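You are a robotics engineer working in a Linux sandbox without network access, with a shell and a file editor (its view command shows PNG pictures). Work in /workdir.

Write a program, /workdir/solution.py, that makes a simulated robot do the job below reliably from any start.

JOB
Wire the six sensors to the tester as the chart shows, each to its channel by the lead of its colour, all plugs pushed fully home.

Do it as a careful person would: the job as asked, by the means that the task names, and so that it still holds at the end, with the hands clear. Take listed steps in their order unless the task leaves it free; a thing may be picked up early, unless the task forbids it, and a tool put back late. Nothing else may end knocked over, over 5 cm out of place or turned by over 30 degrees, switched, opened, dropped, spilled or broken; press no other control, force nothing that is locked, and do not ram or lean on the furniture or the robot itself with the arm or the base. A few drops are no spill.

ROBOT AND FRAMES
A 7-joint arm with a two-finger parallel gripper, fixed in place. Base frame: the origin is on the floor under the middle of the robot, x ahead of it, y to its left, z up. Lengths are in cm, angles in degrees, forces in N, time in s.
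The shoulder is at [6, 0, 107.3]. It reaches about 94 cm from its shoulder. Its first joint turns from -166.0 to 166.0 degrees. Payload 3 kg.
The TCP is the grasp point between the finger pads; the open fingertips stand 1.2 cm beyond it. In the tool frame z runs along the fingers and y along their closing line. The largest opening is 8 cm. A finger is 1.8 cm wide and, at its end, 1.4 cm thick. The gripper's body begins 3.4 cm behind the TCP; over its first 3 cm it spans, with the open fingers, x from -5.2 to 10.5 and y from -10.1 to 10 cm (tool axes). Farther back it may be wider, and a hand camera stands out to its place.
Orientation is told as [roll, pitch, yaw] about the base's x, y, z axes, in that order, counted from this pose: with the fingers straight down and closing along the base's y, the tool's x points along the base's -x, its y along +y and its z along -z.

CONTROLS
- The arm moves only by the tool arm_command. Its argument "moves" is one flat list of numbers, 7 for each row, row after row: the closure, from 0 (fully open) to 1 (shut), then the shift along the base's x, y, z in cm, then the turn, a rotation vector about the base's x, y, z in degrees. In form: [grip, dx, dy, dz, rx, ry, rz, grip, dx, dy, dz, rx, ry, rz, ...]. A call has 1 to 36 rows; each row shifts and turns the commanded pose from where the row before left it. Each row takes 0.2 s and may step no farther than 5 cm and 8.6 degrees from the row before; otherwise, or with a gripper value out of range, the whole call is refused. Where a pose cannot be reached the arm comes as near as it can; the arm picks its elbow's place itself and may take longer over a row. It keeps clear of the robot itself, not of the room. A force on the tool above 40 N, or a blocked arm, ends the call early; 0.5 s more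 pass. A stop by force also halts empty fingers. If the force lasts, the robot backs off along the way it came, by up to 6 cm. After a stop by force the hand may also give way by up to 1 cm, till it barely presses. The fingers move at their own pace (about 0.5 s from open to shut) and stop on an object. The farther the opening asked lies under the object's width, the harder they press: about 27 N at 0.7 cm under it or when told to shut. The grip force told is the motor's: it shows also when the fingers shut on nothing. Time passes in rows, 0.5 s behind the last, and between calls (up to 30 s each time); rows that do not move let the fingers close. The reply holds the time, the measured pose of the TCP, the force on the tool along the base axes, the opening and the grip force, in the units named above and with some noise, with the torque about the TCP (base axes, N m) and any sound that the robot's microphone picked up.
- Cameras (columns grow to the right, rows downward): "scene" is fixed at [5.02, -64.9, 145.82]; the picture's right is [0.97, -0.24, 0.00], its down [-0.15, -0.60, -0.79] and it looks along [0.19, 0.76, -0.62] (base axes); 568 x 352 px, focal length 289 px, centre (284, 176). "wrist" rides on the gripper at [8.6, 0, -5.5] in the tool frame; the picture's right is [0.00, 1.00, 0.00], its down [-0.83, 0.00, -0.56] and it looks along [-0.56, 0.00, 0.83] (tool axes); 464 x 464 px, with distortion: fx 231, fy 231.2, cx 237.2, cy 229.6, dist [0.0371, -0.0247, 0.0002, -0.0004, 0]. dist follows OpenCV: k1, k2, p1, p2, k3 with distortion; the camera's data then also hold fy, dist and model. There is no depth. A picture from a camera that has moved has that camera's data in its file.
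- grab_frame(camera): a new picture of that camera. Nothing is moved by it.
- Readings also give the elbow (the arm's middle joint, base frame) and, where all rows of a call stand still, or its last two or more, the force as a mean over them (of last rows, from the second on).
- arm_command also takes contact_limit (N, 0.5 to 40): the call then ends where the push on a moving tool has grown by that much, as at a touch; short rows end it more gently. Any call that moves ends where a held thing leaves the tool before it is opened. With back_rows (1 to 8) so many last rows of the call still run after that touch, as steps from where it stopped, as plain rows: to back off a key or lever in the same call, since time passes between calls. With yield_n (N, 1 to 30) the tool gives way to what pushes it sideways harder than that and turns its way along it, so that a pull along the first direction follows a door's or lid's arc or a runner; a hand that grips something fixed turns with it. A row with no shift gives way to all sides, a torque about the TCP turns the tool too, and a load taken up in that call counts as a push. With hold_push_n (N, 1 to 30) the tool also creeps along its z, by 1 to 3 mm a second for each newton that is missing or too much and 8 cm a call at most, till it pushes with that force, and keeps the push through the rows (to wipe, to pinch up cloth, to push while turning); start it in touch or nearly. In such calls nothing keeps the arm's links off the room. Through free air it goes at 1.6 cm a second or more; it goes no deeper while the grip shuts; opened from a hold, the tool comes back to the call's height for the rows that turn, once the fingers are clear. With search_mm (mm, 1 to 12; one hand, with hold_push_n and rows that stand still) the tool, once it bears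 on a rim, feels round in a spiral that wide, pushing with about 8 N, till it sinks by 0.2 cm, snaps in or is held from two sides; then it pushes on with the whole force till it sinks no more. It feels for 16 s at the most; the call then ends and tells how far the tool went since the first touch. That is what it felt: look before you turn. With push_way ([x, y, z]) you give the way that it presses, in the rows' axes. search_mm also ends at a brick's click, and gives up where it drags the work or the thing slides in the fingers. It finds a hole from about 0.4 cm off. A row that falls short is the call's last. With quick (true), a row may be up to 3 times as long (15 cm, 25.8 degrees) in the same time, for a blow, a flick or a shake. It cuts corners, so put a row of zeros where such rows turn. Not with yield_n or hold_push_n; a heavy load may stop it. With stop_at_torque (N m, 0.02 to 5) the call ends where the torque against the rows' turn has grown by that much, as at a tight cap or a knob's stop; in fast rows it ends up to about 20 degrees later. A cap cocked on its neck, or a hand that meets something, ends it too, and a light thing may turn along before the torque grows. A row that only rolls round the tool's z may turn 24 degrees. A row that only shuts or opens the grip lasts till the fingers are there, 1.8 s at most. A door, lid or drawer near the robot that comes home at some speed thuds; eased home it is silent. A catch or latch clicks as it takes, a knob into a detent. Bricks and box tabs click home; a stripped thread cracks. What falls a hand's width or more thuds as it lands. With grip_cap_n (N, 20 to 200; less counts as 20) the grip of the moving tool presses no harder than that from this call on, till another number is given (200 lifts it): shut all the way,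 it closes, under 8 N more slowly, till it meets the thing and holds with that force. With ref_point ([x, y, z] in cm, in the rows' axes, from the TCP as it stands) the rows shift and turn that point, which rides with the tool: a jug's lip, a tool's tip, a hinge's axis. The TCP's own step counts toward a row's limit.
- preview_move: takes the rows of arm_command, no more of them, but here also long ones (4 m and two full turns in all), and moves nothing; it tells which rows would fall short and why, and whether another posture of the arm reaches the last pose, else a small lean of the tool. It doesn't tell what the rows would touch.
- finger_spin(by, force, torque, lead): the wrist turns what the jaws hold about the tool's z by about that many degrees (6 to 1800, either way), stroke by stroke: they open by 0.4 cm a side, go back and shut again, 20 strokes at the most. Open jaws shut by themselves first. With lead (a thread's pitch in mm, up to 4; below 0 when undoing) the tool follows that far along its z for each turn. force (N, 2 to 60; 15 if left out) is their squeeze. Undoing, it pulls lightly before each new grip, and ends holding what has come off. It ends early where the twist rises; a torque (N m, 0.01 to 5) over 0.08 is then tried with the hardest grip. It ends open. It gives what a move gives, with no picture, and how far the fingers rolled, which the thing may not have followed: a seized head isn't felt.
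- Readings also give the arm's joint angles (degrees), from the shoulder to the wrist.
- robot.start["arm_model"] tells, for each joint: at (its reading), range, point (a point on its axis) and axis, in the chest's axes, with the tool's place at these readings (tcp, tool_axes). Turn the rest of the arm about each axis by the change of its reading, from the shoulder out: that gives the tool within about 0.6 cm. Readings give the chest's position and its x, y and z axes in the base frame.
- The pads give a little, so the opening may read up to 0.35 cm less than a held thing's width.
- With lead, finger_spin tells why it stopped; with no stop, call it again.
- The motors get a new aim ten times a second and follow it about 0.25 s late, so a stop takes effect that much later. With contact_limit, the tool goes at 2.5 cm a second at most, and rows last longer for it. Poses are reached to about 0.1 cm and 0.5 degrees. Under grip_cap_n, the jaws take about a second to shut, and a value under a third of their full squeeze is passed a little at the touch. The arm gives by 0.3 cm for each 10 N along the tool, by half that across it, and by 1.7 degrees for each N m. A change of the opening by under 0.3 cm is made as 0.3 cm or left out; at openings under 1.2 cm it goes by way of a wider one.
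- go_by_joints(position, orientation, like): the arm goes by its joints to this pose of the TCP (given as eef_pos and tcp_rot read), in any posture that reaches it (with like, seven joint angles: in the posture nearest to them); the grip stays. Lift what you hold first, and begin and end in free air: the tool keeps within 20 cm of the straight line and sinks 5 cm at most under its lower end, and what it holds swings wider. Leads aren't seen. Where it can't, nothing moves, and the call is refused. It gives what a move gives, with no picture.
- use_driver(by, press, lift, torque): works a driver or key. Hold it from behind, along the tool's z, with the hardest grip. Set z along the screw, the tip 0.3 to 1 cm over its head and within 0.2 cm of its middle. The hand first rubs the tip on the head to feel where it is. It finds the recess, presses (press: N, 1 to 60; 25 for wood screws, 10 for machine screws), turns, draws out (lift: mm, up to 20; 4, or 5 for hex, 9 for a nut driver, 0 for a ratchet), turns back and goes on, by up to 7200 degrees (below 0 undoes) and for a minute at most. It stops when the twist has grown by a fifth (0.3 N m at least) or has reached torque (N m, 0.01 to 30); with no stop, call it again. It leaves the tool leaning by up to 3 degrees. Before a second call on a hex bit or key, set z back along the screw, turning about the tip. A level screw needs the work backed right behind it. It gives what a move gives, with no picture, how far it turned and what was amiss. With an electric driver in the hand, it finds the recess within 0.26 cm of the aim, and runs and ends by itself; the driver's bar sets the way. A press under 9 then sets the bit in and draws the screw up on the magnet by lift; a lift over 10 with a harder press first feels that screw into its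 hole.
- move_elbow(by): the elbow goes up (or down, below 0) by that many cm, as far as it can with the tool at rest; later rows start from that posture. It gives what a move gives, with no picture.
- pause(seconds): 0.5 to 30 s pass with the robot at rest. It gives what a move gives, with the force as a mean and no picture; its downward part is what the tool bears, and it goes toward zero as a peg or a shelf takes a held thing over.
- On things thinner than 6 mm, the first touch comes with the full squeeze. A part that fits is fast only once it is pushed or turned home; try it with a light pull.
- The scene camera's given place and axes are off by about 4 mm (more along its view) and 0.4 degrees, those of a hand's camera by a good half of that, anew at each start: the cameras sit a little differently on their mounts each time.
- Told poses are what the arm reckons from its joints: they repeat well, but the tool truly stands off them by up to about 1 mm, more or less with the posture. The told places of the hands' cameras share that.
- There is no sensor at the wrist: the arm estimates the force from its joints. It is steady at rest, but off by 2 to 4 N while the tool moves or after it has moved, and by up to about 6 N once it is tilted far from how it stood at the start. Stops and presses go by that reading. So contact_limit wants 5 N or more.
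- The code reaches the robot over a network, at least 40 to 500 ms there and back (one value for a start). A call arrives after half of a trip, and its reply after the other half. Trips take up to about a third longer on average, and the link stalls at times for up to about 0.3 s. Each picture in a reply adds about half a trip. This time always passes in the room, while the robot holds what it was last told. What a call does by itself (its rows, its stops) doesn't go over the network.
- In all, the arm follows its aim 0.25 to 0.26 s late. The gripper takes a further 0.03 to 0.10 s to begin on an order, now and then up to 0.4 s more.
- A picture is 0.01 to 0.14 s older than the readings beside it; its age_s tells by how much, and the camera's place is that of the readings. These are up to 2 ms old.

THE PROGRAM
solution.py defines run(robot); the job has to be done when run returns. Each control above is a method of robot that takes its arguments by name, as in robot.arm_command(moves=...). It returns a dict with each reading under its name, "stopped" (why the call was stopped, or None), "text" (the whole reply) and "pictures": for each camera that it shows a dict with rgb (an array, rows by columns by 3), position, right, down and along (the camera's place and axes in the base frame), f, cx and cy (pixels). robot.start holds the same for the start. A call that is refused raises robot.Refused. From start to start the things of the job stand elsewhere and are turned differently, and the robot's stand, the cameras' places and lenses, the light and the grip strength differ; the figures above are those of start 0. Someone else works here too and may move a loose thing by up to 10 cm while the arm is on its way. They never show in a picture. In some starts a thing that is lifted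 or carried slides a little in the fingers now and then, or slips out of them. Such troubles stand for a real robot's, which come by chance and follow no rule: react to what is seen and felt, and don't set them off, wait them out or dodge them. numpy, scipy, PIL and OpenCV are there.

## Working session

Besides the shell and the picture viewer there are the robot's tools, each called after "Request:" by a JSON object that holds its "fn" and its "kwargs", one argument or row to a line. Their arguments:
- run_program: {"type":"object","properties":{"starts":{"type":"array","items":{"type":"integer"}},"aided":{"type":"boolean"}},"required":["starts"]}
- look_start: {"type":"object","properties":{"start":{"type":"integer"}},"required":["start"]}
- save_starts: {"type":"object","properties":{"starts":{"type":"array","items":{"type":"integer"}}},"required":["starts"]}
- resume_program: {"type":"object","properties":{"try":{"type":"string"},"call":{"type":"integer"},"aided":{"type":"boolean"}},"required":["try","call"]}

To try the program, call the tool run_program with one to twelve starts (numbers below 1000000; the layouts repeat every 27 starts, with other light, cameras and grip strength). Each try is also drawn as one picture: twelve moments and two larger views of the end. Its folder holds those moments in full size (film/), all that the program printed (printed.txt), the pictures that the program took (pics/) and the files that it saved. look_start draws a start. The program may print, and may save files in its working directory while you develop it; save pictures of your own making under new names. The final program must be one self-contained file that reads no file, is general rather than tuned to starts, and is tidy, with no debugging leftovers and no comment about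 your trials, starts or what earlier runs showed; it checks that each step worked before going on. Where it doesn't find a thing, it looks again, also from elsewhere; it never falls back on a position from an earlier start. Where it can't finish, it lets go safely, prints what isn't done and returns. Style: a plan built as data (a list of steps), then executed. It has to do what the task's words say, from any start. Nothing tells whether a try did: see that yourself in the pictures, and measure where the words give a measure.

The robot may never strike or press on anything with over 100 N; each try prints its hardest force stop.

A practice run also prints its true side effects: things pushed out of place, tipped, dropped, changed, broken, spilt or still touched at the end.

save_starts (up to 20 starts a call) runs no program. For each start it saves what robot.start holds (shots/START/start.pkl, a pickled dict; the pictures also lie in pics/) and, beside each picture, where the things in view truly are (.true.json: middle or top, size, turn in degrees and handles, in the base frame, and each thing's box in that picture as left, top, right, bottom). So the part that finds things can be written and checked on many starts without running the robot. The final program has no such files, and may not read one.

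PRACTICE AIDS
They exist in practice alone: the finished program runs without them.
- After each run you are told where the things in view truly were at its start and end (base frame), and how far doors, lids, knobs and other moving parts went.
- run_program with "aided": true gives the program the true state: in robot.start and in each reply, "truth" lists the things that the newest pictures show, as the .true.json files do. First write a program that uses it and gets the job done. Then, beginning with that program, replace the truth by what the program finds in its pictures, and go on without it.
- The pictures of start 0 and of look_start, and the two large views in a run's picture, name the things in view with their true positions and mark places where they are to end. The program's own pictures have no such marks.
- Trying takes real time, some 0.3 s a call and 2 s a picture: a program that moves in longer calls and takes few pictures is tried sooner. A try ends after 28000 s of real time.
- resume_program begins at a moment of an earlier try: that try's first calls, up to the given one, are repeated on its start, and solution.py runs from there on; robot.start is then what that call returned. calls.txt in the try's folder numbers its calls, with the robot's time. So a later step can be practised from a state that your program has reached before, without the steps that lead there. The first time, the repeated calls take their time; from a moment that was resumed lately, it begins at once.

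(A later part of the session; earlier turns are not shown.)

View /workdir/v/s1.png

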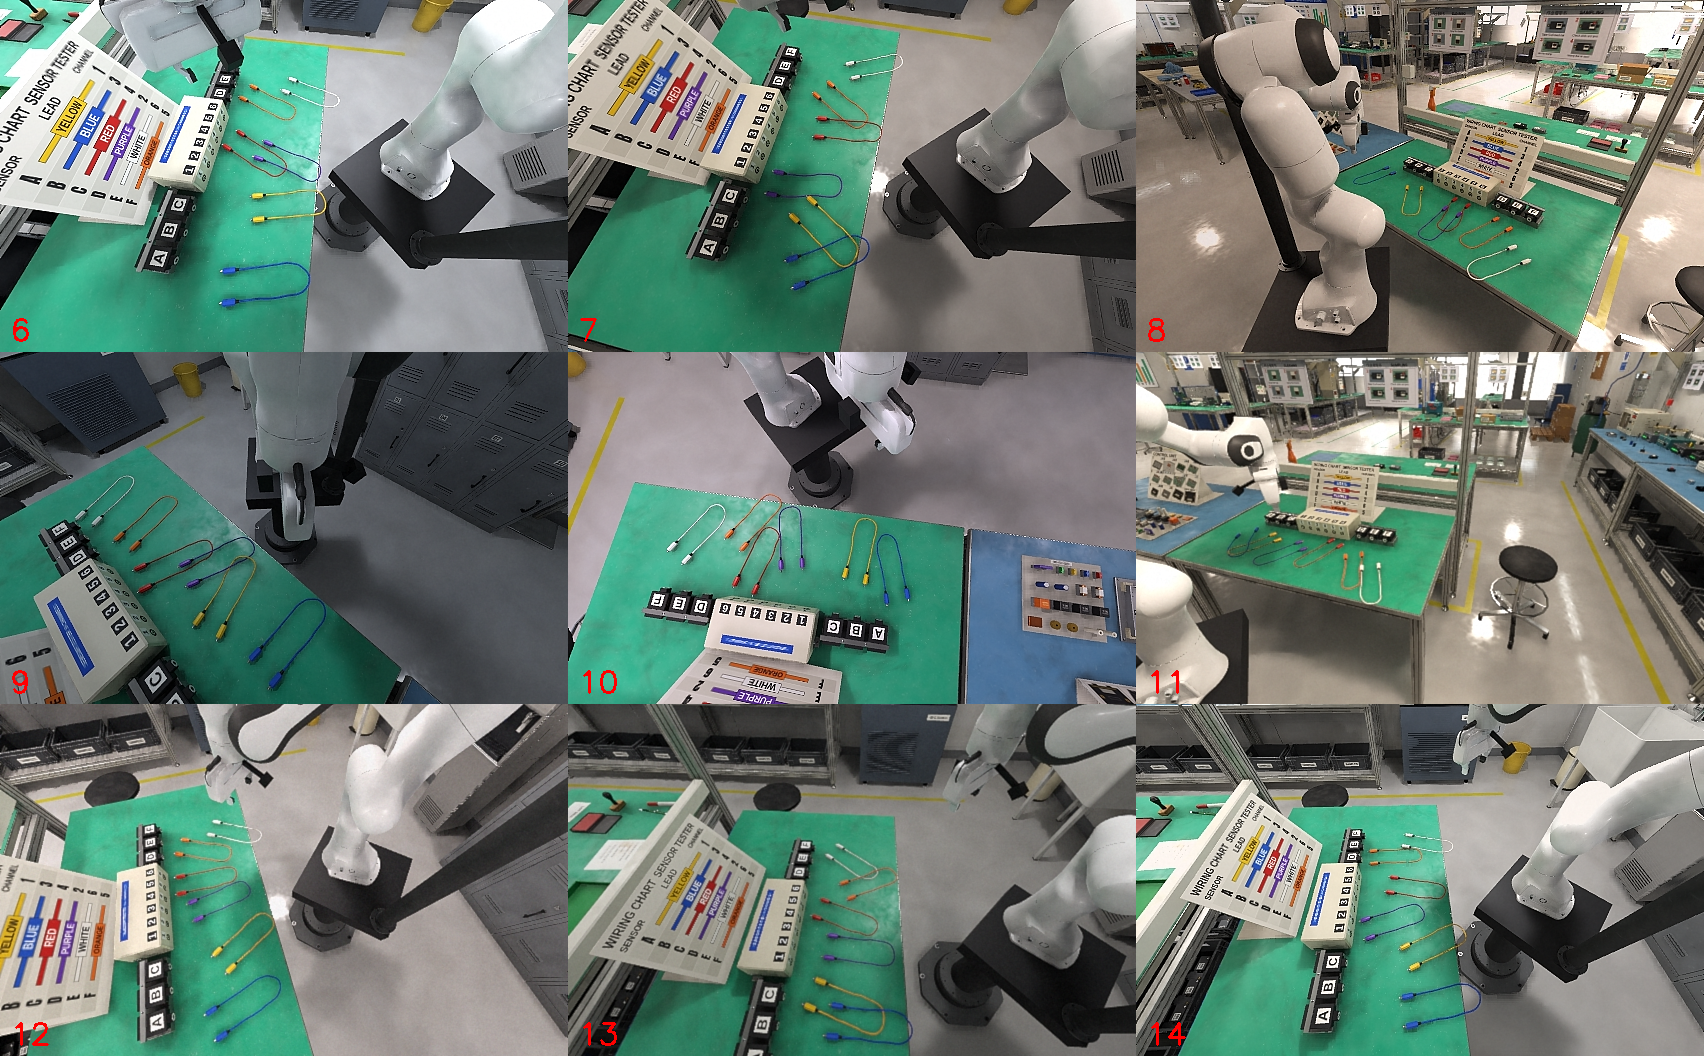

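View /workdir/v/s3.png

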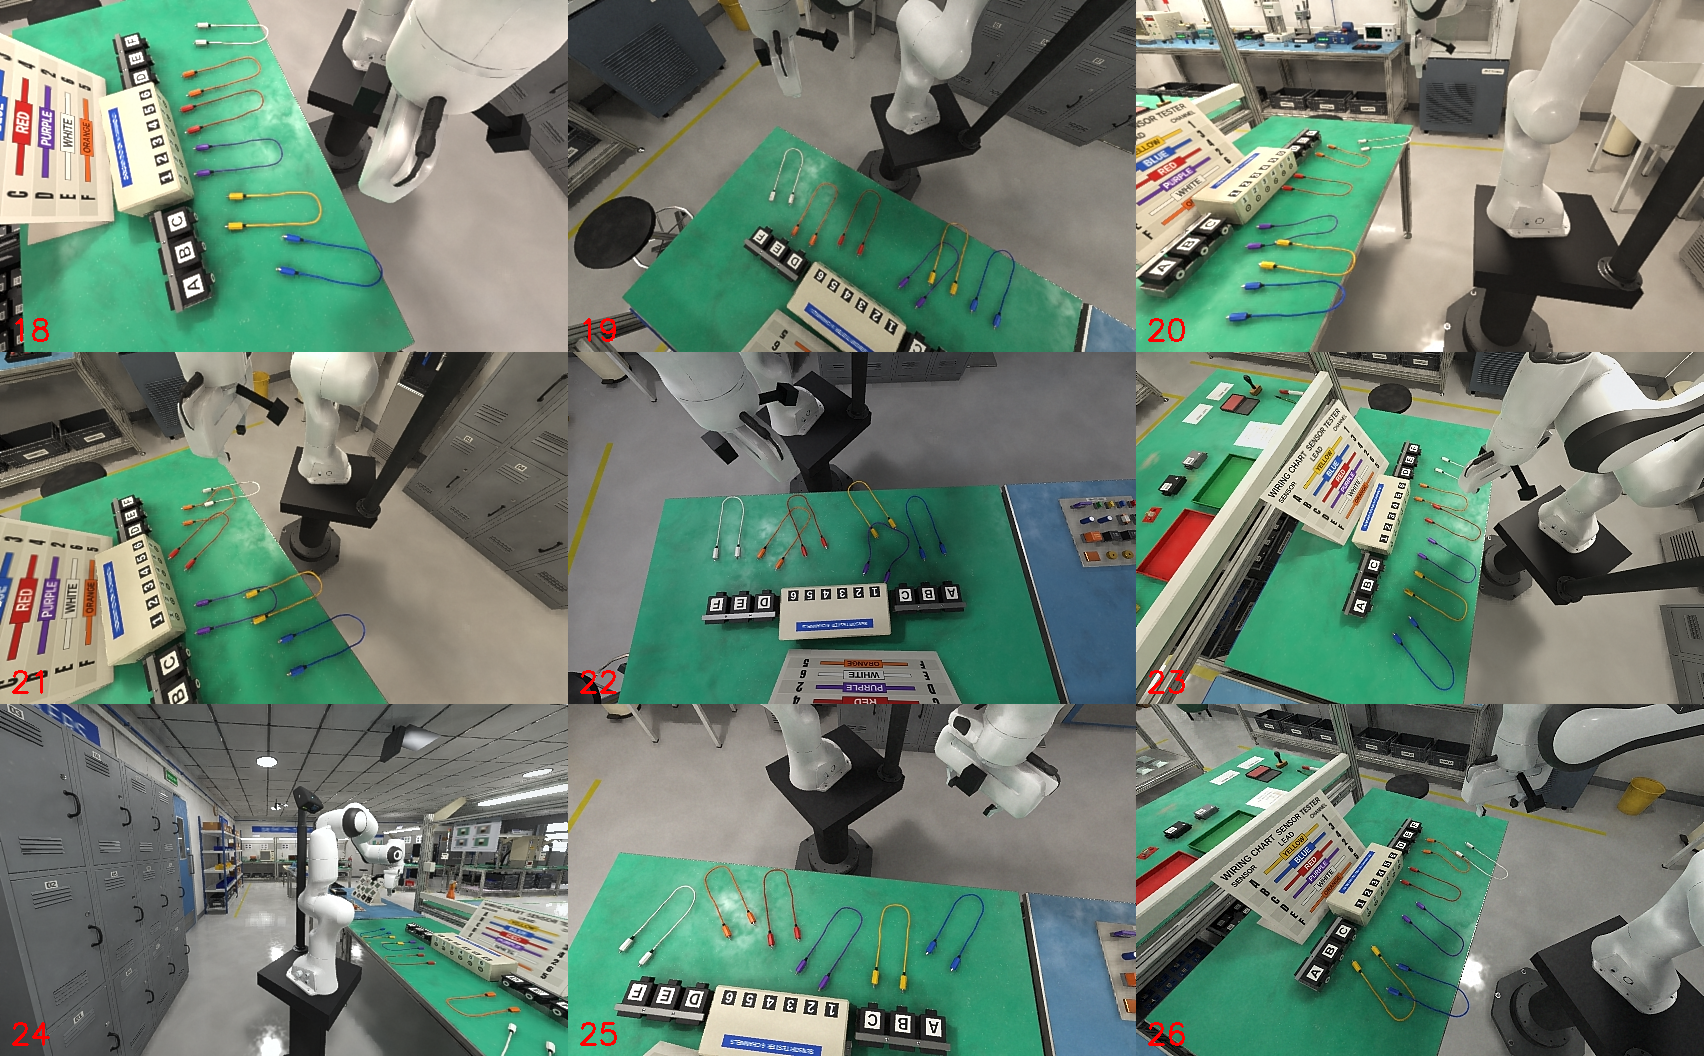

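```bash
cd /workdir; python3 -c "
import json
names=set()
for i in range(27):
    th={}
    for c in ['scene','wrist']:
        d=json.load(open(f'shots/{i}/pics/000_{c}.true.json'))
        names|=set(d.keys())
        for t in d['things']:
            names.add(t['name'])
            th[(t['name'],tuple(t['centre']))]=t
    print(i,' '.join(f\"{k[0][:2]}({k[1][0]:.0f},{k[1][1]:.0f},{k[1][2]:.1f}|{t['yaw']+90:.0f},{t['tilt']})\" for k,t in th.items() if 'plug' in k[0]))
print(names)
"
```

```text
0 ye(70,39,74.7|1,90) ye(70,32,74.7|1,90) bl(69,61,74.7|23,90) bl(71,54,74.7|23,90) re(64,17,74.7|-29,90) re(61,11,74.7|-29,90) pu(63,32,74.7|-12,90) pu(61,25,74.7|-12,90) wh(67,-12,74.7|25,90) wh(70,-18,74.7|26,90)
1 ye(70,40,74.7|-17,90) ye(68,34,74.7|-18,90) bl(68,56,74.7|30,90) bl(72,50,74.7|30,90) re(68,9,74.7|-27,90) re(65,3,74.7|-27,90) pu(62,19,74.7|-29,90) pu(59,13,74.7|-29,90) wh(69,-21,74.7|8,90) wh(70,-28,74.7|8,90)
2 ye(60,46,74.7|-13,90) ye(58,39,74.7|-5,90) re(63,12,74.7|11,90) re(64,5,74.7|11,90) pu(58,24,74.7|-37,90) pu(54,19,74.7|-37,90) wh(66,-21,74.7|38,90) wh(71,-26,74.7|38,90) or(53,2,74.7|-14,90) or(51,-5,74.7|-14,90)
3 re(57,44,74.7|48,90) wh(65,23,74.7|45,90) wh(70,18,74.7|45,90) or(59,32,74.7|49,90) or(64,27,74.7|49,90)
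4 ye(22,57,74.7|42,90) ye(27,52,74.7|41,90) bl(18,75,74.7|52,90) bl(23,71,74.7|52,90) re(42,43,74.7|80,90) re(48,42,74.7|80,90) pu(32,60,74.7|33,90) pu(35,54,74.7|33,90) wh(56,21,74.7|59,90) wh(62,17,74.7|59,90)
5 ye(15,54,74.7|18,90) re(32,42,74.7|53,90) re(38,38,74.7|54,90) wh(60,26,74.7|84,90) wh(67,26,74.7|84,90) or(42,44,74.7|35,90) or(46,38,74.7|36,90)
6 ye(17,49,74.7|59,90) ye(23,46,74.7|59,90) bl(5,66,74.7|59,90) bl(11,63,74.7|59,90) re(43,45,74.7|19,90) re(45,38,74.7|18,90) pu(33,38,74.7|32,90) pu(36,33,74.7|28,90) wh(51,14,74.7|29,90) wh(55,8,74.7|29,90)
7 ye(18,60,74.7|16,90) ye(20,54,74.7|17,90) bl(3,67,74.7|77,90) bl(9,66,74.7|75,89) re(37,42,74.7|53,90) re(43,37,74.7|51,90) pu(28,63,74.7|47,90) pu(33,58,74.7|47,90) wh(52,18,74.7|74,90) wh(58,16,74.7|74,90)
8 ye(24,59,74.7|81,90) ye(31,58,74.7|81,90) bl(14,80,74.7|31,90) bl(17,74,74.7|31,90) re(45,48,74.7|44,90) re(50,43,74.7|44,90) pu(40,42,74.7|47,90) pu(45,37,74.7|47,90) wh(60,17,74.7|18,90) wh(62,10,74.7|18,90)
9 ye(21,63,74.7|65,90) ye(27,60,74.7|57,90) bl(7,74,74.7|42,90) bl(12,68,74.7|42,90) re(43,51,74.7|27,90) re(46,45,74.7|27,90) pu(30,51,74.7|23,90) pu(33,45,74.7|26,89) wh(65,28,74.7|68,90) wh(72,26,74.7|68,90)
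10 ye(19,70,74.7|40,90) ye(24,64,74.7|37,90) bl(11,82,74.7|63,90) bl(18,79,74.7|59,90) re(50,51,74.7|32,90) re(54,45,74.7|32,90) pu(33,53,74.7|59,90) pu(39,50,74.7|59,90) wh(63,29,74.7|15,90) wh(65,22,74.7|15,90)
11 ye(30,62,74.7|10,90) re(53,49,74.7|23,90) re(56,42,74.7|23,90) pu(39,55,74.7|8,90) pu(40,48,74.7|8,90) wh(60,22,74.7|71,90) wh(66,20,74.7|71,90) or(56,33,74.7|75,90) or(62,31,74.7|75,90)
12 ye(21,54,74.7|73,90) ye(28,52,74.7|73,90) bl(14,70,74.7|60,90) bl(20,66,74.7|60,90) re(51,41,74.7|43,90) re(56,36,74.7|43,90) pu(40,46,74.7|55,90) pu(45,42,74.7|55,90) wh(57,15,74.7|16,90) wh(59,8,74.7|16,90)
13 ye(34,69,74.7|29,90) ye(37,63,74.7|29,90) bl(25,68,74.7|44,90) bl(29,63,74.7|41,90) re(54,52,74.7|28,90) re(58,46,74.7|28,90) pu(41,57,74.7|42,90) pu(46,52,74.7|42,90) wh(73,32,74.7|13,90) wh(74,25,74.7|13,90)
14 ye(18,52,74.7|69,90) ye(25,50,74.7|69,90) bl(8,63,74.7|54,90) bl(14,59,74.7|54,90) re(43,39,74.7|35,90) re(47,33,74.7|35,90) pu(35,55,74.7|63,90) pu(42,52,74.7|63,90) wh(56,18,74.7|33,90) wh(60,12,74.7|33,90)
15 ye(26,61,74.7|61,90) ye(33,57,74.7|61,90) bl(17,75,74.7|28,90) bl(21,68,74.7|28,90) re(50,47,74.7|13,90) re(52,40,74.7|13,90) pu(34,52,74.7|54,90) pu(40,48,74.7|53,90) wh(68,21,74.7|59,90) wh(74,18,74.7|59,90)
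16 ye(12,61,74.7|64,90) ye(18,58,74.7|64,90) bl(9,78,74.7|59,90) bl(15,74,74.7|59,90) re(38,51,74.7|55,90) re(44,47,74.7|55,90) pu(22,71,74.7|42,90) pu(27,66,74.7|42,90) wh(57,32,74.7|31,90) wh(61,27,74.7|31,90)
17 ye(11,50,74.7|81,90) ye(18,49,74.7|81,90) bl(9,80,74.7|7,90) bl(10,73,74.7|7,90) re(36,42,74.7|40,90) re(40,37,74.7|40,90) pu(29,52,74.7|52,90) pu(35,48,74.7|52,90) wh(55,22,74.7|40,90) wh(59,17,74.7|36,90)
18 ye(18,64,74.7|26,90) ye(21,57,74.7|26,90) bl(3,68,74.7|13,90) bl(5,61,74.7|13,90) re(39,46,74.7|45,90) re(44,41,74.7|45,90) pu(31,55,74.7|32,90) pu(35,49,74.7|32,90) wh(52,19,74.7|25,90) wh(55,13,74.7|25,90)
19 ye(11,65,74.7|51,90) ye(17,61,74.7|50,90) bl(3,76,74.7|43,90) bl(7,71,74.7|43,90) re(36,48,74.7|53,90) re(42,44,74.7|53,90) pu(23,66,74.7|28,90) pu(26,60,74.7|28,90) wh(56,26,74.7|69,90) wh(63,23,74.7|69,90)
20 ye(65,28,74.7|2,90) ye(65,22,74.7|2,90) bl(63,41,74.7|14,90) bl(65,34,74.7|14,90) re(77,-0,74.7|-1,90) re(77,-7,74.7|-1,90) pu(72,24,74.7|14,90) pu(74,17,74.7|14,90) wh(60,-29,74.7|29,90) wh(64,-35,74.7|29,90)
21 ye(12,62,74.7|34,90) ye(16,56,74.7|35,90) bl(0,70,74.7|32,90) bl(4,65,74.7|32,90) re(38,52,74.7|72,90) re(44,50,74.7|72,90) pu(26,68,74.7|28,90) pu(29,61,74.7|28,90) wh(42,29,74.7|32,89) wh(45,23,74.7|32,90)
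22 ye(12,58,74.7|72,90) ye(19,56,74.7|72,90) bl(8,76,74.7|56,90) bl(14,72,74.7|56,90) re(32,46,74.7|65,90) re(39,43,74.7|63,89) pu(27,68,74.7|21,90) pu(29,61,74.7|21,90) wh(53,27,74.7|46,90) wh(58,22,74.7|46,90)
23 ye(12,66,74.7|30,90) ye(15,59,74.7|30,90) bl(1,76,74.7|12,90) bl(3,69,74.7|13,90) re(31,45,74.7|32,90) re(35,39,74.7|32,90) pu(20,55,74.7|27,90) pu(23,49,74.7|27,90) wh(50,28,74.7|32,90) wh(53,22,74.7|32,90)
24 ye(21,64,74.7|34,90) ye(27,58,74.7|30,89) bl(14,74,74.7|60,90) bl(18,70,74.7|61,90) re(37,51,74.7|40,90) re(42,46,74.7|40,90) pu(32,65,74.7|40,90) pu(36,60,74.7|41,90) wh(63,19,74.7|74,90) wh(69,17,74.7|74,90)
25 ye(28,70,74.7|41,90) ye(32,65,74.7|41,90) bl(14,76,74.7|15,90) bl(16,69,74.7|15,90) re(41,44,74.7|66,90) re(47,41,74.7|66,90) pu(43,58,74.7|19,90) pu(45,51,74.7|19,90) wh(75,25,74.7|22,90) wh(77,18,74.7|22,90)
26 ye(33,74,74.7|20,90) ye(35,68,74.7|20,90) bl(22,66,74.7|47,89) bl(27,61,74.7|48,90) re(56,50,74.7|42,90) re(61,45,74.7|42,90) pu(42,55,74.7|26,90) pu(45,49,74.7|26,90) wh(62,25,74.7|23,90) wh(64,18,74.7|23,90)
{'white lead', 'purple plug', 'blue plug', 'yellow plug', 'blue lead', 'time_s', 'red plug', 'purple lead', 'white plug', 'things', 'orange lead', 'red lead', 'orange plug', 'yellow lead'}
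```

```bash
cd /workdir; mkdir -p dev; cat > dev/geo.py <<'EOF'
import numpy as np, cv2, pickle, json
def cam_R(p): return np.array([p['right'],p['down'],p['along']],float)
def project(p,P):
    P=np.asarray(P,float); q=(P-np.asarray(p['position']))@cam_R(p).T
    z=np.maximum(q[...,2],1e-3)
    x=q[...,0]/z; y=q[...,1]/z
    if 'dist' in p:
        k1,k2,p1,p2,k3=p['dist']; r2=np.minimum(x*x+y*y,2.5)
        s=1+k1*r2+k2*r2*r2+k3*r2**3
        x,y=x*s+2*p1*x*y+p2*(r2+2*x*x), y*s+p1*(r2+2*y*y)+2*p2*x*y
    return np.stack([p['f']*x+p['cx'],p.get('fy',p['f'])*y+p['cy']],-1)
def ray(p,uv):
    uv=np.asarray(uv,float)
    xd=(uv[...,0]-p['cx'])/p['f']; yd=(uv[...,1]-p['cy'])/p.get('fy',p['f'])
    x,y=xd.copy(),yd.copy()
    if 'dist' in p:
        k1,k2,p1,p2,k3=p['dist']
        for _ in range(10):
            r2=x*x+y*y; s=1+k1*r2+k2*r2*r2+k3*r2**3
            x,y=(xd-2*p1*x*y-p2*(r2+2*x*x))/s,(yd-p1*(r2+2*y*y)-2*p2*x*y)/s
    d=np.stack([x,y,np.ones_like(x)],-1)@cam_R(p)
    return d/np.linalg.norm(d,axis=-1,keepdims=True)
def tri(obs):
    A=np.zeros((3,3));b=np.zeros(3)
    for p,uv in obs:
        d=ray(p,uv);M=np.eye(3)-np.outer(d,d);A+=M;b+=M@np.asarray(p['position'])
    X=np.linalg.solve(A,b)
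    return X,[np.round(project(p,X)-uv,1) for p,uv in obs]
def warp(p,o,u,v,w,h,res):
    a=np.arange(int(w/res))*res;b=np.arange(int(h/res))*res
    P=np.asarray(o)+a[None,:,None]*np.asarray(u)+b[:,None,None]*np.asarray(v)
    uv=project(p,P).astype(np.float32)
    return cv2.remap(p['rgb'],uv[...,0],uv[...,1],cv2.INTER_CUBIC)
def start(i): return pickle.load(open(f'/workdir/shots/{i}/start.pkl','rb'))
def save(n,im): cv2.imwrite(f'/workdir/v/{n}.png',np.ascontiguousarray(im[:,:,::-1]) if im.ndim==3 else im)
EOF
cd dev; python3 -c "
from geo import *
s=start(0)
ims=[]
for c in ['wrist','scene']:
    im=warp(s['pictures'][c],[110,75,77],[0,-1,0],[-1,0,0],110,80,0.125)
    for x in range(30,111,10): cv2.putText(im,str(x),(0,int((110-x)*8)),0,0.5,(255,255,0),1); cv2.line(im,(0,int((110-x)*8)),(880,int((110-x)*8)),(255,255,255),1)
    for y in range(-30,76,10): cv2.putText(im,str(y),(int((75-y)*8),630),0,0.5,(255,255,0),1); cv2.line(im,(int((75-y)*8),0),(int((75-y)*8),640),(255,255,255),1)
    ims.append(im)
save('a',np.hstack(ims))
"
```

```text
(no output)
```

View /workdir/v/a.png

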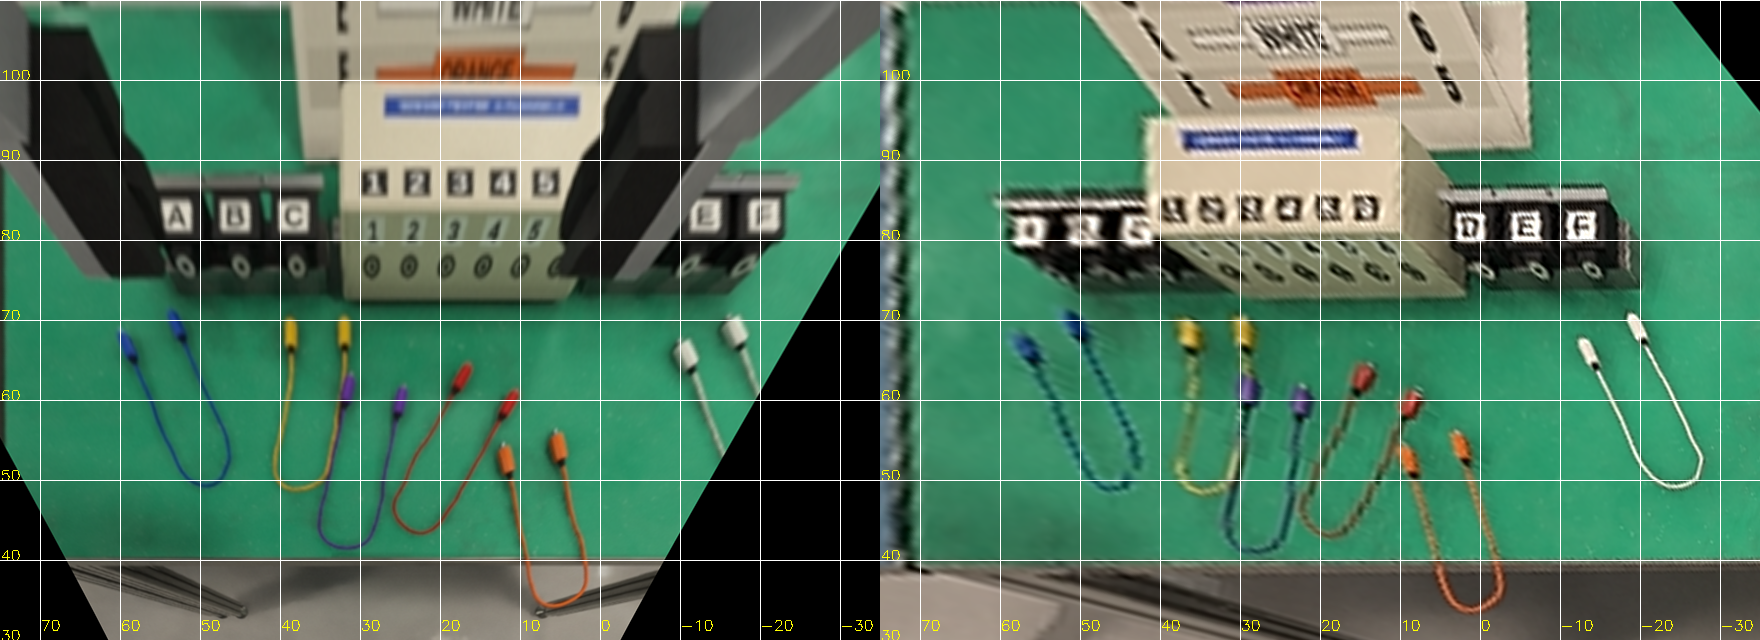

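```bash
cd /workdir; cat > dev/lib0.py <<'EOF'
import numpy as np, cv2, pickle
from scipy.spatial.transform import Rotation as Rot
R0=np.diag([-1.,1,-1])
def rpy(r,p,y): return Rot.from_euler('xyz',[r,p,y],degrees=True).as_matrix()@R0
class Arm:
    def __init__(s,robot):
        s.r=robot; s.last=robot.start; s.p=np.array(s.last['eef_pos'],float); s.R=rpy(*s.last['tcp_rot']); s.g=0.0; s.log=[]
    def rows(s,p,R,g=None,step=4.5,ang=8):
        d=np.array(p)-s.p; rv=Rot.from_matrix(R@s.R.T).as_rotvec(degrees=True)
        n=max(1,int(np.ceil(max(np.linalg.norm(d)/step,np.linalg.norm(rv)/ang))))
        g=s.g if g is None else g
        return [[g,*(d/n),*(rv/n)]]*n
    def go(s,p,R=None,g=None,step=4.5,ang=8,still=2,tag='',**kw):
        R=s.R if R is None else R
        rows=s.rows(p,R,g,step,ang)
        if g is not None: s.g=g
        rows=rows+[[s.g,0,0,0,0,0,0]]*still
        while rows:
            rep=s.r.arm_command(moves=[float(x) for r in rows[:36] for x in r],**kw); rows=rows[36:]
        s.p=np.array(p,float); s.R=R; s.note(rep,tag); return rep
    def note(s,rep,tag=''):
        s.last=rep
        print(tag,'want',np.round(s.p,2),'|',rep['text'].replace('\n',' ; '),'| stopped',rep['stopped'],list(rep['pictures']))
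        s.log.append((tag,rep))
    def look(s,tag='',cam='wrist'):
        rep=s.r.grab_frame(camera=cam); s.log.append((tag,rep)); return rep
    def dump(s): pickle.dump(s.log,open('log.pkl','wb'))
EOF
cat dev/lib0.py > solution.py; cat >> solution.py <<'EOF'
def run(robot):
    a=Arm(robot)
    try:
        a.go([55,18,100],rpy(0,0,0),tag='m0')
        r=a.look('top'); print(r['text'], r.keys())
        a.go([66,18,90],rpy(0,-25,0),tag='m1'); a.look('front')
        a.go([70,26,84],rpy(0,-25,0),tag='m2'); a.look('front close L')
        a.go([70,10,84],rpy(0,-25,0),tag='m3'); a.look('front close R')
        a.go([70,-8,84],rpy(0,-25,0),tag='m4'); a.look('DEF'); a.look('DEFs','scene')
        a.go([68,-8,90],rpy(0,0,0),tag='m5'); a.look('DEF2')
        a.go([68,44,84],rpy(0,-25,0),tag='m6'); a.look('ABC')
        a.go([64,44,90],rpy(0,-10,0),tag='m7'); a.look('ABC2')
        a.go([64.5,17.1,80],rpy(0,0,-29),tag='m8'); a.look('plug'); a.look('plugs','scene')
        a.go([64.5,17.1,78],rpy(0,0,61),tag='m9'); a.look('plug side'); a.look('plugs','scene')
        a.go([60,18,105],rpy(0,-20,0),tag='m10'); a.look('chart')
        a.go([55,18,105],rpy(0,-20,0),g=1,tag='m11'); a.look('closed')
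        p=robot.preview_move(moves=[0,18,33,-27,0,20,0]); print(p)
    finally:
        a.dump()
EOF
```

```text
(no output)
```

Request:
{"fn": "run_program", "kwargs": {
  "starts": [0],
  "aided": true
}}

```text
start 0: the program ran to its end; ended at 32 s after 28 calls; force stops 0; side effects: none; picture: runs/004_start0/film.png
truly, at the start (base frame, cm): yellow lead middle [58.3, 37.2, 74.3]; yellow plug middle [70.1, 39.4, 74.7], turned -89.0 degrees; yellow plug middle [70.2, 32.4, 74.7], turned -89.0 degrees; blue lead middle [58.9, 52.8, 74.3]; blue plug middle [68.6, 60.7, 74.7], turned -67.0 degrees; blue plug middle [71.3, 54.2, 74.7], turned -67.0 degrees; red lead middle [52.3, 20.0, 74.3]; red plug middle [64.5, 17.1, 74.7], turned -119.0 degrees; red plug middle [61.0, 11.0, 74.7], turned -119.0 degrees; purple lead middle [50.4, 31.1, 74.3]; purple plug middle [62.9, 32.0, 74.7], turned -102.0 degrees; purple plug middle [61.4, 25.1, 74.7], turned -102.0 degrees; white lead middle [58.1, -20.4, 74.3]; white plug middle [67.4, -12.1, 74.7], turned -65.0 degrees; white plug middle [70.4, -18.4, 74.7], turned -64.0 degrees; orange lead middle [43.0, 5.0, 74.2]
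truly, at the end (base frame, cm): yellow lead middle [58.3, 37.2, 74.3]; yellow plug middle [70.1, 39.4, 74.7], turned -89.0 degrees; yellow plug middle [70.2, 32.4, 74.7], turned -89.0 degrees; blue lead middle [58.9, 52.8, 74.3]; blue plug middle [71.3, 54.2, 74.7], turned -67.0 degrees; red lead middle [52.3, 20.0, 74.3]; red plug middle [64.5, 17.1, 74.7], turned -119.0 degrees; red plug middle [61.0, 11.0, 74.7], turned -119.0 degrees; purple lead middle [50.4, 31.1, 74.3]; purple plug middle [62.9, 32.0, 74.7], turned -102.0 degrees; purple plug middle [61.4, 25.1, 74.7], turned -102.0 degrees; white lead middle [58.1, -20.4, 74.3]; white plug middle [67.4, -12.1, 74.7], turned -65.0 degrees; white plug middle [70.4, -18.4, 74.7], turned -64.0 degrees; orange lead middle [43.0, 5.0, 74.2]; orange plug middle [53.7, 11.3, 74.7], turned -76.0 degrees
ast pose from here)', 'would fall short': 'row 1 (row 1: the arm is stretched; short by 4.4 cm and 2.0 degrees; no clear posture reaches the last pose from here)', 'truth': [{'name': 'yellow lead', 'centre': [58.3, 37.2, 74.3], 'corners': [[67.8, 39.4, 74.7], [51.3, 41.0, 74.2], [51.2, 35.9, 74.2], [67.9, 32.4, 74.7]], 'top_z': 74.7}, {'name': 'yellow plug', 'centre': [70.1, 39.4, 74.7], 'size': [1.4, 1.4, 5.0], 'yaw': -89.0, 'tilt': 90, 'foot_top_z': [74.0, 75.4]}, {'name': 'yellow plug', 'centre': [70.2, 32.4, 74.7], 'size': [1.4, 1.4, 5.0], 'yaw': -89.0, 'tilt': 90, 'foot_top_z': [74.0, 75.4]}, {'name': 'blue lead', 'centre': [58.9, 52.8, 74.3], 'corners': [[69.2, 53.3, 74.7], [66.5, 59.8, 74.7], [51.0, 51.8, 74.2], [52.8, 48.2, 74.2]], 'top_z': 74.7}, {'name': 'blue plug', 'centre': [71.3, 54.2, 74.7], 'size': [1.4, 1.4, 5.0], 'yaw': -67.0, 'tilt': 90, 'foot_top_z': [74.0, 75.4]}, {'name': 'red lead', 'centre': [52.3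, 20.0, 74.3], 'corners': [[62.5, 18.2, 74.7], [47.1, 25.7, 74.2], [44.6, 21.8, 74.2], [59.0, 12.1, 74.7]], 'top_z': 74.7}, {'name': 'red plug', 'centre': [64.5, 17.1, 74.7], 'size': [1.4, 1.4, 5.0], 'yaw': -119.0, 'tilt': 90, 'foot_top_z': [74.0, 75.4]}, {'name': 'red plug', 'centre': [61.0, 11.0, 74.7], 'size': [1.4, 1.4, 5.0], 'yaw': -119.0, 'tilt': 90, 'foot_top_z': [74.0, 75.4]}, {'name': 'purple lead', 'centre': [50.4, 31.1, 74.3], 'corners': [[60.6, 32.5, 74.7], [44.2, 35.4, 74.2], [43.1, 30.0, 74.2], [59.1, 25.6, 74.7]], 'top_z': 74.7}, {'name': 'purple plug', 'centre': [62.9, 32.0, 74.7], 'size': [1.4, 1.4, 5.0], 'yaw': -102.0, 'tilt': 90, 'foot_top_z': [74.0, 75.4]}, {'name': 'purple plug', 'centre': [61.4, 25.1, 74.7], 'size': [1.4, 1.4, 5.0], 'yaw': -102.0, 'tilt': 90, 'foot_top_z': [74.0, 75.4]}, {'name': 'white lead', 'centre': [58.1, -20.4, 74.3], 'corners': [[68.3, -19.4, 74.7], [65.3, -13.1, 74.7], [50.8, -21.4, 74.2], [52.5, -25.9, 74.2]], 'top_z': 74.7}, {'name': 'white plug', 'centre': [67.4, -12.1, 74.7], 'size': [1.4, 1.4, 5.0], 'yaw': -65.0, 'tilt': 90, 'foot_top_z': [74.0, 75.4]}, {'name': 'white plug', 'centre': [70.4, -18.4, 74.7], 'size': [1.4, 1.4, 5.0], 'yaw': -64.0, 'tilt': 90, 'foot_top_z': [74.0, 75.4]}, {'name': 'orange lead', 'centre': [43.0, 5.0, 74.2], 'corners': [[53.2, 3.9, 74.7], [51.5, 10.7, 74.7], [35.5, 6.1, 73.8], [36.9, 0.7, 73.9]], 'top_z': 74.7}, {'name': 'orange plug', 'centre': [53.7, 11.3, 74.7], 'size': [1.4, 1.4, 5.0], 'yaw': -76.0, 'tilt': 90, 'foot_top_z': [74.0, 75.4]}], 'pictures': {}}
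```

```bash
cd /workdir/runs/004_start0; ls -R . | head -80; cut -c1-520 printed.txt | head -30; cat calls.txt | cut -c1-200
```

```text
.:
calls.txt
film
film.png
log.pkl
pics
printed.txt
solution.py

./film:
00_0s.png
01_6s.png
02_6s.png
03_11s.png
04_17s.png
05_17s.png
06_22s.png
07_22s.png
08_27s.png
09_32s.png
10_32s.png
11_32s.png

./pics:
000_scene.json
000_scene.png
000_wrist.json
000_wrist.png
002_wrist.json
002_wrist.png
004_wrist.json
004_wrist.png
007_wrist.json
007_wrist.png
009_wrist.json
009_wrist.png
011_wrist.json
011_wrist.png
012_scene.json
012_scene.png
014_wrist.json
014_wrist.png
017_wrist.json
017_wrist.png
019_wrist.json
019_wrist.png
021_wrist.json
021_wrist.png
022_scene.json
022_scene.png
024_wrist.json
024_wrist.png
025_scene.json
025_scene.png
027_wrist.json
027_wrist.png
029_wrist.json
029_wrist.png
m0 want [ 55.  18. 100.] | clock: 2.3 ; eef_pos: [54.99, 17.95, 99.97] ; tcp_rot: [0.0, 0.0, 0.0] ; wrist_force: [1.4, 1.7, -0.4] ; mean force: [2.16, 1.15, -0.76] ; ft_torque: [-0.24, 0.24, 0.09] ; finger_gap: 8.0 ; gripper_force: 0.0 ; joint angles: [33.1, 0.6, -13.0, 129.0, 0.2, 50.4, 20.0] ; elbow: [14.0, 3.0, 138.79] ; joints allow a turn about the tool's z of: [90.0, -220.0] ; chest position: [0.01, -0.01, 107.28] ; chest axes: [[1.0, 0.0, 0.0], [0.0, 1.0, 0.0], [0.0, 0.0, 1.0]] | stopped None []
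taken dict_keys(['stopped', 'text', 'taken', 'truth', 'pictures'])
m1 want [66. 18. 90.] | clock: 4.5 ; eef_pos: [65.93, 17.98, 90.0] ; tcp_rot: [-0.1, -24.9, 0.3] ; wrist_force: [1.6, 0.2, -0.5] ; mean force: [1.31, 0.79, -0.62] ; ft_torque: [-0.11, 0.21, 0.03] ; finger_gap: 8.0 ; gripper_force: 0.0 ; joint angles: [33.9, 22.0, -17.5, 127.2, -9.8, 8.2, 28.1] ; elbow: [23.31, 8.6, 133.71] ; joints allow a turn about the tool's z of: [140.0, -270.0] ; chest position: [0.01, -0.01, 107.28] ; chest axes: [[1.0, 0.0, 0.0], [0.0, 1.0, 0.0], [0.0, 0.0, 1.0]] | stopped None []
m2 want [70. 26. 84.] | clock: 6.5 ; eef_pos: [70.01, 25.98, 83.94] ; tcp_rot: [0.0, -25.0, 0.2] ; wrist_force: [-0.3, -0.2, -0.6] ; mean force: [0.45, 0.7, -0.83] ; ft_torque: [-0.15, -0.08, 0.09] ; finger_gap: 8.0 ; gripper_force: 0.1 ; joint angles: [37.5, 38.0, -15.9, 110.9, -7.4, 9.7, 33.7] ; elbow: [27.79, 13.78, 127.3] ; joints allow a turn about the tool's z of: [130.0, -280.0] ; chest position: [0.01, -0.01, 107.28] ; chest axes: [[1.0, 0.0, 0.0], [0.0, 1.0, 0.0], [0.0, 0.0, 1.0]] | stopped None []
m3 want [70. 10. 84.] | clock: 8.7 ; eef_pos: [70.01, 9.97, 83.98] ; tcp_rot: [0.0, -25.0, 0.2] ; wrist_force: [0.0, 2.3, -0.2] ; mean force: [0.24, 1.0, -0.03] ; ft_torque: [-0.35, 0.04, -0.07] ; finger_gap: 8.0 ; gripper_force: 0.1 ; joint angles: [15.6, 32.0, -7.4, 121.6, -8.0, 1.9, 17.9] ; elbow: [29.09, 5.29, 129.79] ; joints allow a turn about the tool's z of: [160.0, -270.0] ; chest position: [0.01, -0.01, 107.28] ; chest axes: [[1.0, -0.0001, 0.0], [0.0001, 1.0, 0.0], [0.0, 0.0, 1.0]] | stopped None []
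m4 want [70. -8. 84.] | clock: 11.0 ; eef_pos: [70.02, -8.01, 83.99] ; tcp_rot: [0.0, -25.0, 0.2] ; wrist_force: [2.8, -0.3, -0.8] ; mean force: [1.46, -0.26, -0.01] ; ft_torque: [-0.18, 0.37, 0.07] ; finger_gap: 8.0 ; gripper_force: 0.1 ; joint angles: [-18.3, 32.1, 9.6, 122.2, -9.3, 1.5, -2.2] ; elbow: [28.91, -6.1, 129.79] ; joints allow a turn about the tool's z of: [180.0, -250.0] ; chest position: [0.01, -0.01, 107.28] ; chest axes: [[1.0, -0.0001, 0.0], [0.0001, 1.0, 0.0], [0.0, 0.0, 1.0]] | stopped None []
m5 want [68. -8. 90.] | clock: 13.5 ; eef_pos: [68.01, -8.03, 90.04] ; tcp_rot: [0.2, 0.1, -0.1] ; wrist_force: [0.7, -0.2, -0.8] ; mean force: [0.86, 0.11, -1.19] ; ft_torque: [-0.01, -0.03, 0.01] ; finger_gap: 8.0 ; gripper_force: 0.0 ; joint angles: [-18.3, 25.8, 11.5, 110.1, -6.7, 44.9, -3.0] ; elbow: [26.5, -4.99, 132.19] ; joints allow a turn about the tool's z of: [160.0, -230.0] ; chest position: [0.01, -0.01, 107.28] ; chest axes: [[1.0, 0.0, 0.0], [0.0, 1.0, 0.0], [0.0, 0.0, 1.0]] | stopped None []
m6 want [68. 44. 84.] | clock: 17.3 ; eef_pos: [68.0, 43.99, 84.0] ; tcp_rot: [0.0, -24.9, 0.0] ; wrist_force: [1.8, 0.4, -1.8] ; mean force: [1.37, 1.11, -0.15] ; ft_torque: [-0.15, 0.17, -0.06] ; finger_gap: 8.0 ; gripper_force: 0.1 ; joint angles: [38.4, 46.9, -2.8, 89.1, -29.1, 26.7, 61.1] ; elbow: [28.72, 17.51, 122.89] ; joints allow a turn about the tool's z of: [100.0, -280.0] ; chest position: [0.01, -0.01, 107.28] ; chest axes: [[1.0, 0.0001, 0.0], [-0.0001, 1.0, 0.0], [0.0, 0.0, 1.0]] | stopped None []
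m7 want [64. 44. 90.] | clock: 19.1 ; eef_pos: [64.06, 43.97, 90.02] ; tcp_rot: [0.2, -9.9, 0.0] ; wrist_force: [2.4, 0.5, -2.1] ; mean force: [1.51, 0.48, -1.09] ; ft_torque: [-0.17, 0.24, -0.08] ; finger_gap: 8.0 ; gripper_force: 0.1 ; joint angles: [30.8, 39.0, 8.8, 89.8, -16.2, 44.6, 48.2] ; elbow: [27.89, 14.49, 126.71] ; joints allow a turn about the tool's z of: [100.0, -280.0] ; chest position: [0.01, -0.01, 107.28] ; chest axes: [[1.0, 0.0, 0.0], [0.0, 1.0, 0.0], [0.0, 0.0, 1.0]] | stopped None []
m8 want [64.5 17.1 80. ] | clock: 21.9 ; eef_pos: [64.52, 17.03, 79.97] ; tcp_rot: [0.1, 0.2, -29.2] ; wrist_force: [1.2, -0.4, 0.1] ; mean force: [2.02, -0.78, -0.18] ; ft_torque: [-0.13, 0.12, 0.03] ; finger_gap: 8.0 ; gripper_force: 0.1 ; joint angles: [12.2, 34.5, 4.0, 113.2, -3.8, 32.5, 47.9] ; elbow: [30.01, 5.8, 128.7] ; joints allow a turn about the tool's z of: [110.0, -290.0] ; chest position: [0.01, -0.01, 107.28] ; chest axes: [[1.0, -0.0001, 0.0], [0.0001, 1.0, 0.0], [0.0, 0.0, 1.0]] | stopped None []
m9 want [64.5 17.1 78. ] | clock: 26.1 ; eef_pos: [64.5, 17.06, 77.89] ; tcp_rot: [-0.1, 0.2, 60.9] ; wrist_force: [2.2, 0.5, -0.4] ; mean force: [2.26, 0.15, -0.2] ; ft_torque: [-0.16, 0.23, 0.07] ; finger_gap: 8.0 ; gripper_force: 0.1 ; joint angles: [-4.8, 39.6, 20.7, 111.7, -24.8, 33.1, -28.3] ; elbow: [32.19, 0.69, 126.69] ; joints allow a turn about the tool's z of: [200.0, -200.0] ; chest position: [0.01, -0.01, 107.28] ; chest axes: [[1.0, 0.0, 0.0], [0.0, 1.0, 0.0], [0.0, 0.0, 1.0]] | stopped None []
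m10 want [ 60.  18. 105.] | clock: 29.4 ; eef_pos: [60.03, 17.92, 105.02] ; tcp_rot: [0.1, -19.9, 0.2] ; wrist_force: [0.3, 0.0, -1.0] ; mean force: [0.93, -0.27, -0.43] ; ft_torque: [-0.16, -0.07, 0.01] ; finger_gap: 8.0 ; gripper_force: 0.1 ; joint angles: [-1.8, -2.8, 20.8, 131.1, -9.6, 32.9, 26.2] ; elbow: [12.29, 2.7, 139.19] ; joints allow a turn about the tool's z of: [90.0, -230.0] ; chest position: [0.01, -0.01, 107.28] ; chest axes: [[1.0, 0.0, 0.0], [0.0, 1.0, 0.0], [0.0, 0.0, 1.0]] | stopped None []
m11 want [ 55.  18. 105.] | clock: 31.3 ; eef_pos: [55.06, 17.89, 104.96] ; tcp_rot: [-0.3, -19.8, 0.0] ; wrist_force: [1.3, 0.1, 0.3] ; mean force: [1.13, 0.0, 0.4] ; ft_torque: [-0.06, 0.21, 0.16] ; finger_gap: 0.0 ; gripper_force: 19.1 ; joint angles: [-0.1, -11.0, 21.1, 139.8, -6.3, 32.2, 26.1] ; elbow: [7.51, 3.0, 139.81] ; joints allow a turn about the tool's z of: [140.0, -240.0] ; chest position: [0.01, -0.01, 107.28] ; chest axes: [[1.0, 0.0, 0.0], [0.0, 1.0, 0.0], [0.0, 0.0, 1.0]] | stopped None []
{'stopped': None, 'text': 'would fall short: row 1 (row 1: the arm is stretched; short by 4.4 cm and 2.0 degrees; no clear posture reaches the last pose from here)', 'would fall short': 'row 1 (row 1: the arm is stretched; short by 4.4 cm and 2.0 degrees; no clear posture reaches the last pose from here)', 'truth': [{'name': 'yellow lead', 'centre': [58.3, 37.2, 74.3], 'corners': [[67.8, 39.4, 74.7], [51.3, 41.0, 74.2], [51.2, 35.9, 74.2], [67.9, 32.4, 74.7]], 'top_z': 74.7}, {'name': 'yellow plug', 'centre': [70.1
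1 2.3 s arm_command
2 2.5 s grab_frame
3 4.5 s arm_command
4 4.7 s grab_frame
5 6.5 s arm_command
6 6.7 s grab_frame
7 8.7 s arm_command
8 9.0 s grab_frame
9 11.0 s arm_command
10 11.2 s grab_frame
11 11.5 s grab_frame
12 13.5 s arm_command
13 13.7 s grab_frame
14 17.3 s arm_command
15 17.5 s grab_frame
16 19.1 s arm_command
17 19.3 s grab_frame
18 21.9 s arm_command
19 22.1 s grab_frame
20 22.4 s grab_frame
21 26.1 s arm_command
22 26.3 s grab_frame
23 26.6 s grab_frame
24 29.4 s arm_command
25 29.6 s grab_frame
26 31.3 s arm_command
27 31.4 s grab_frame
28 31.8 s preview_move
```

View /workdir/runs/004_start0/film.png

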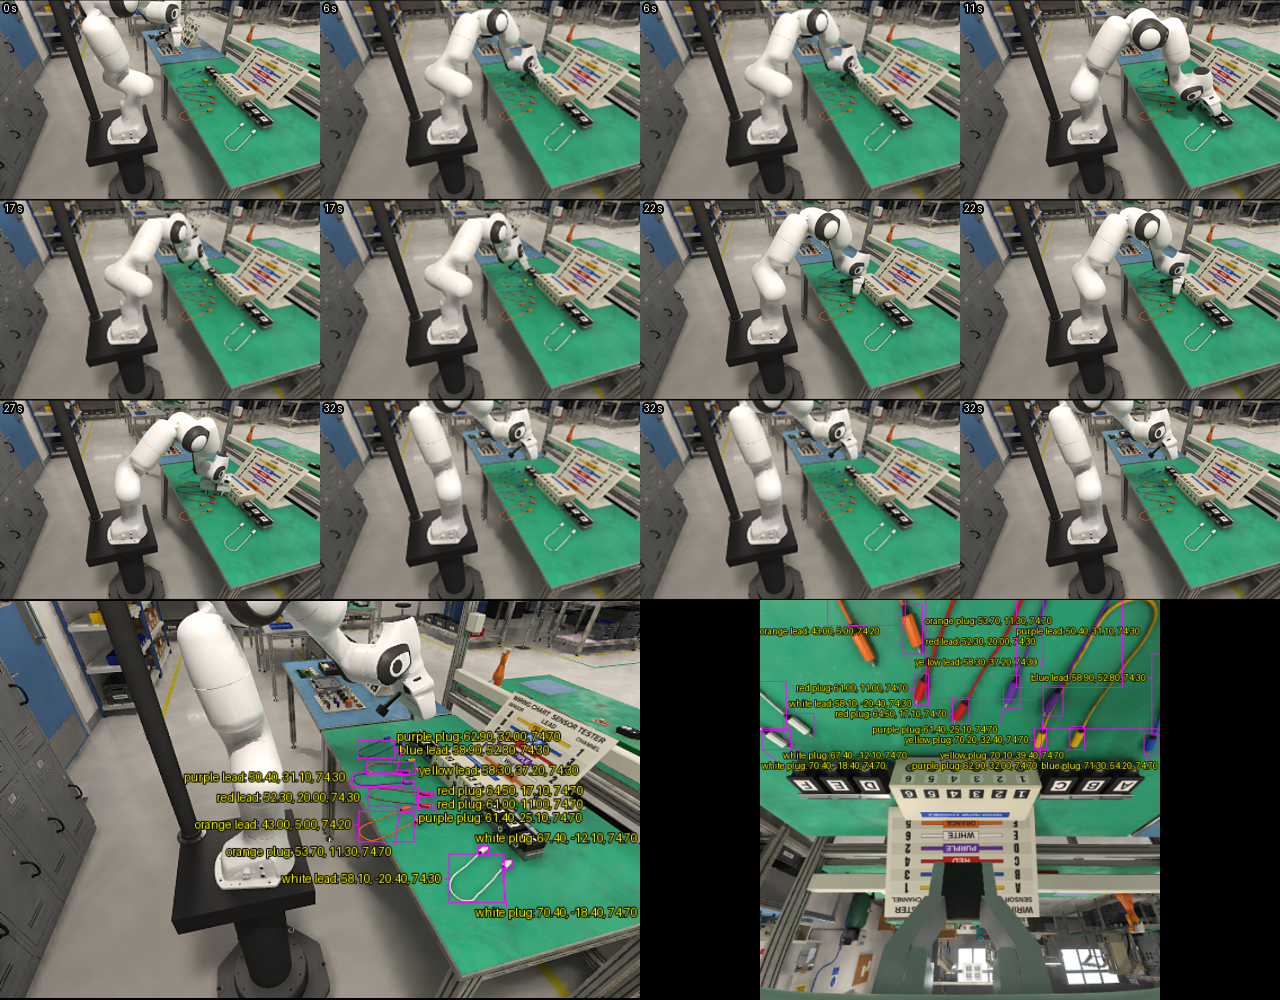

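```bash
cd /workdir/dev; cat >> geo.py <<'EOF'
def pics(run,cam='wrist'):
    import glob,os
    out={}
    for f in sorted(glob.glob(f'/workdir/runs/{run}*/pics/*_{cam}.json')):
        p=json.load(open(f)); p['rgb']=cv2.imread(f[:-5]+'.png')[:,:,::-1].copy()
        out[int(os.path.basename(f).split('_')[0])]=p
    return out
def sheet(ims,n):
    ims=list(ims)
    while len(ims)%n: ims.append(np.zeros_like(ims[0]))
    return np.vstack([np.hstack(ims[i:i+n]) for i in range(0,len(ims),n)])
def up(im,k,flip=True,txt=None):
    im=cv2.resize(np.ascontiguousarray(im[::-1,::-1] if flip else im),None,fx=k,fy=k,interpolation=cv2.INTER_CUBIC)
    if txt is not None: cv2.putText(im,str(txt),(5,im.shape[0]-8),0,0.7,(255,255,0),2)
    return im
EOF
python3 -c "
from geo import *
P=pics('004')
save('a',sheet([up(P[k]['rgb'],2,txt=k) for k in (4,7,11,14)],2))
save('b',sheet([up(P[k]['rgb'],2,txt=k) for k in (17,21,24,27)],2))
"
```

```text
(no output)
```

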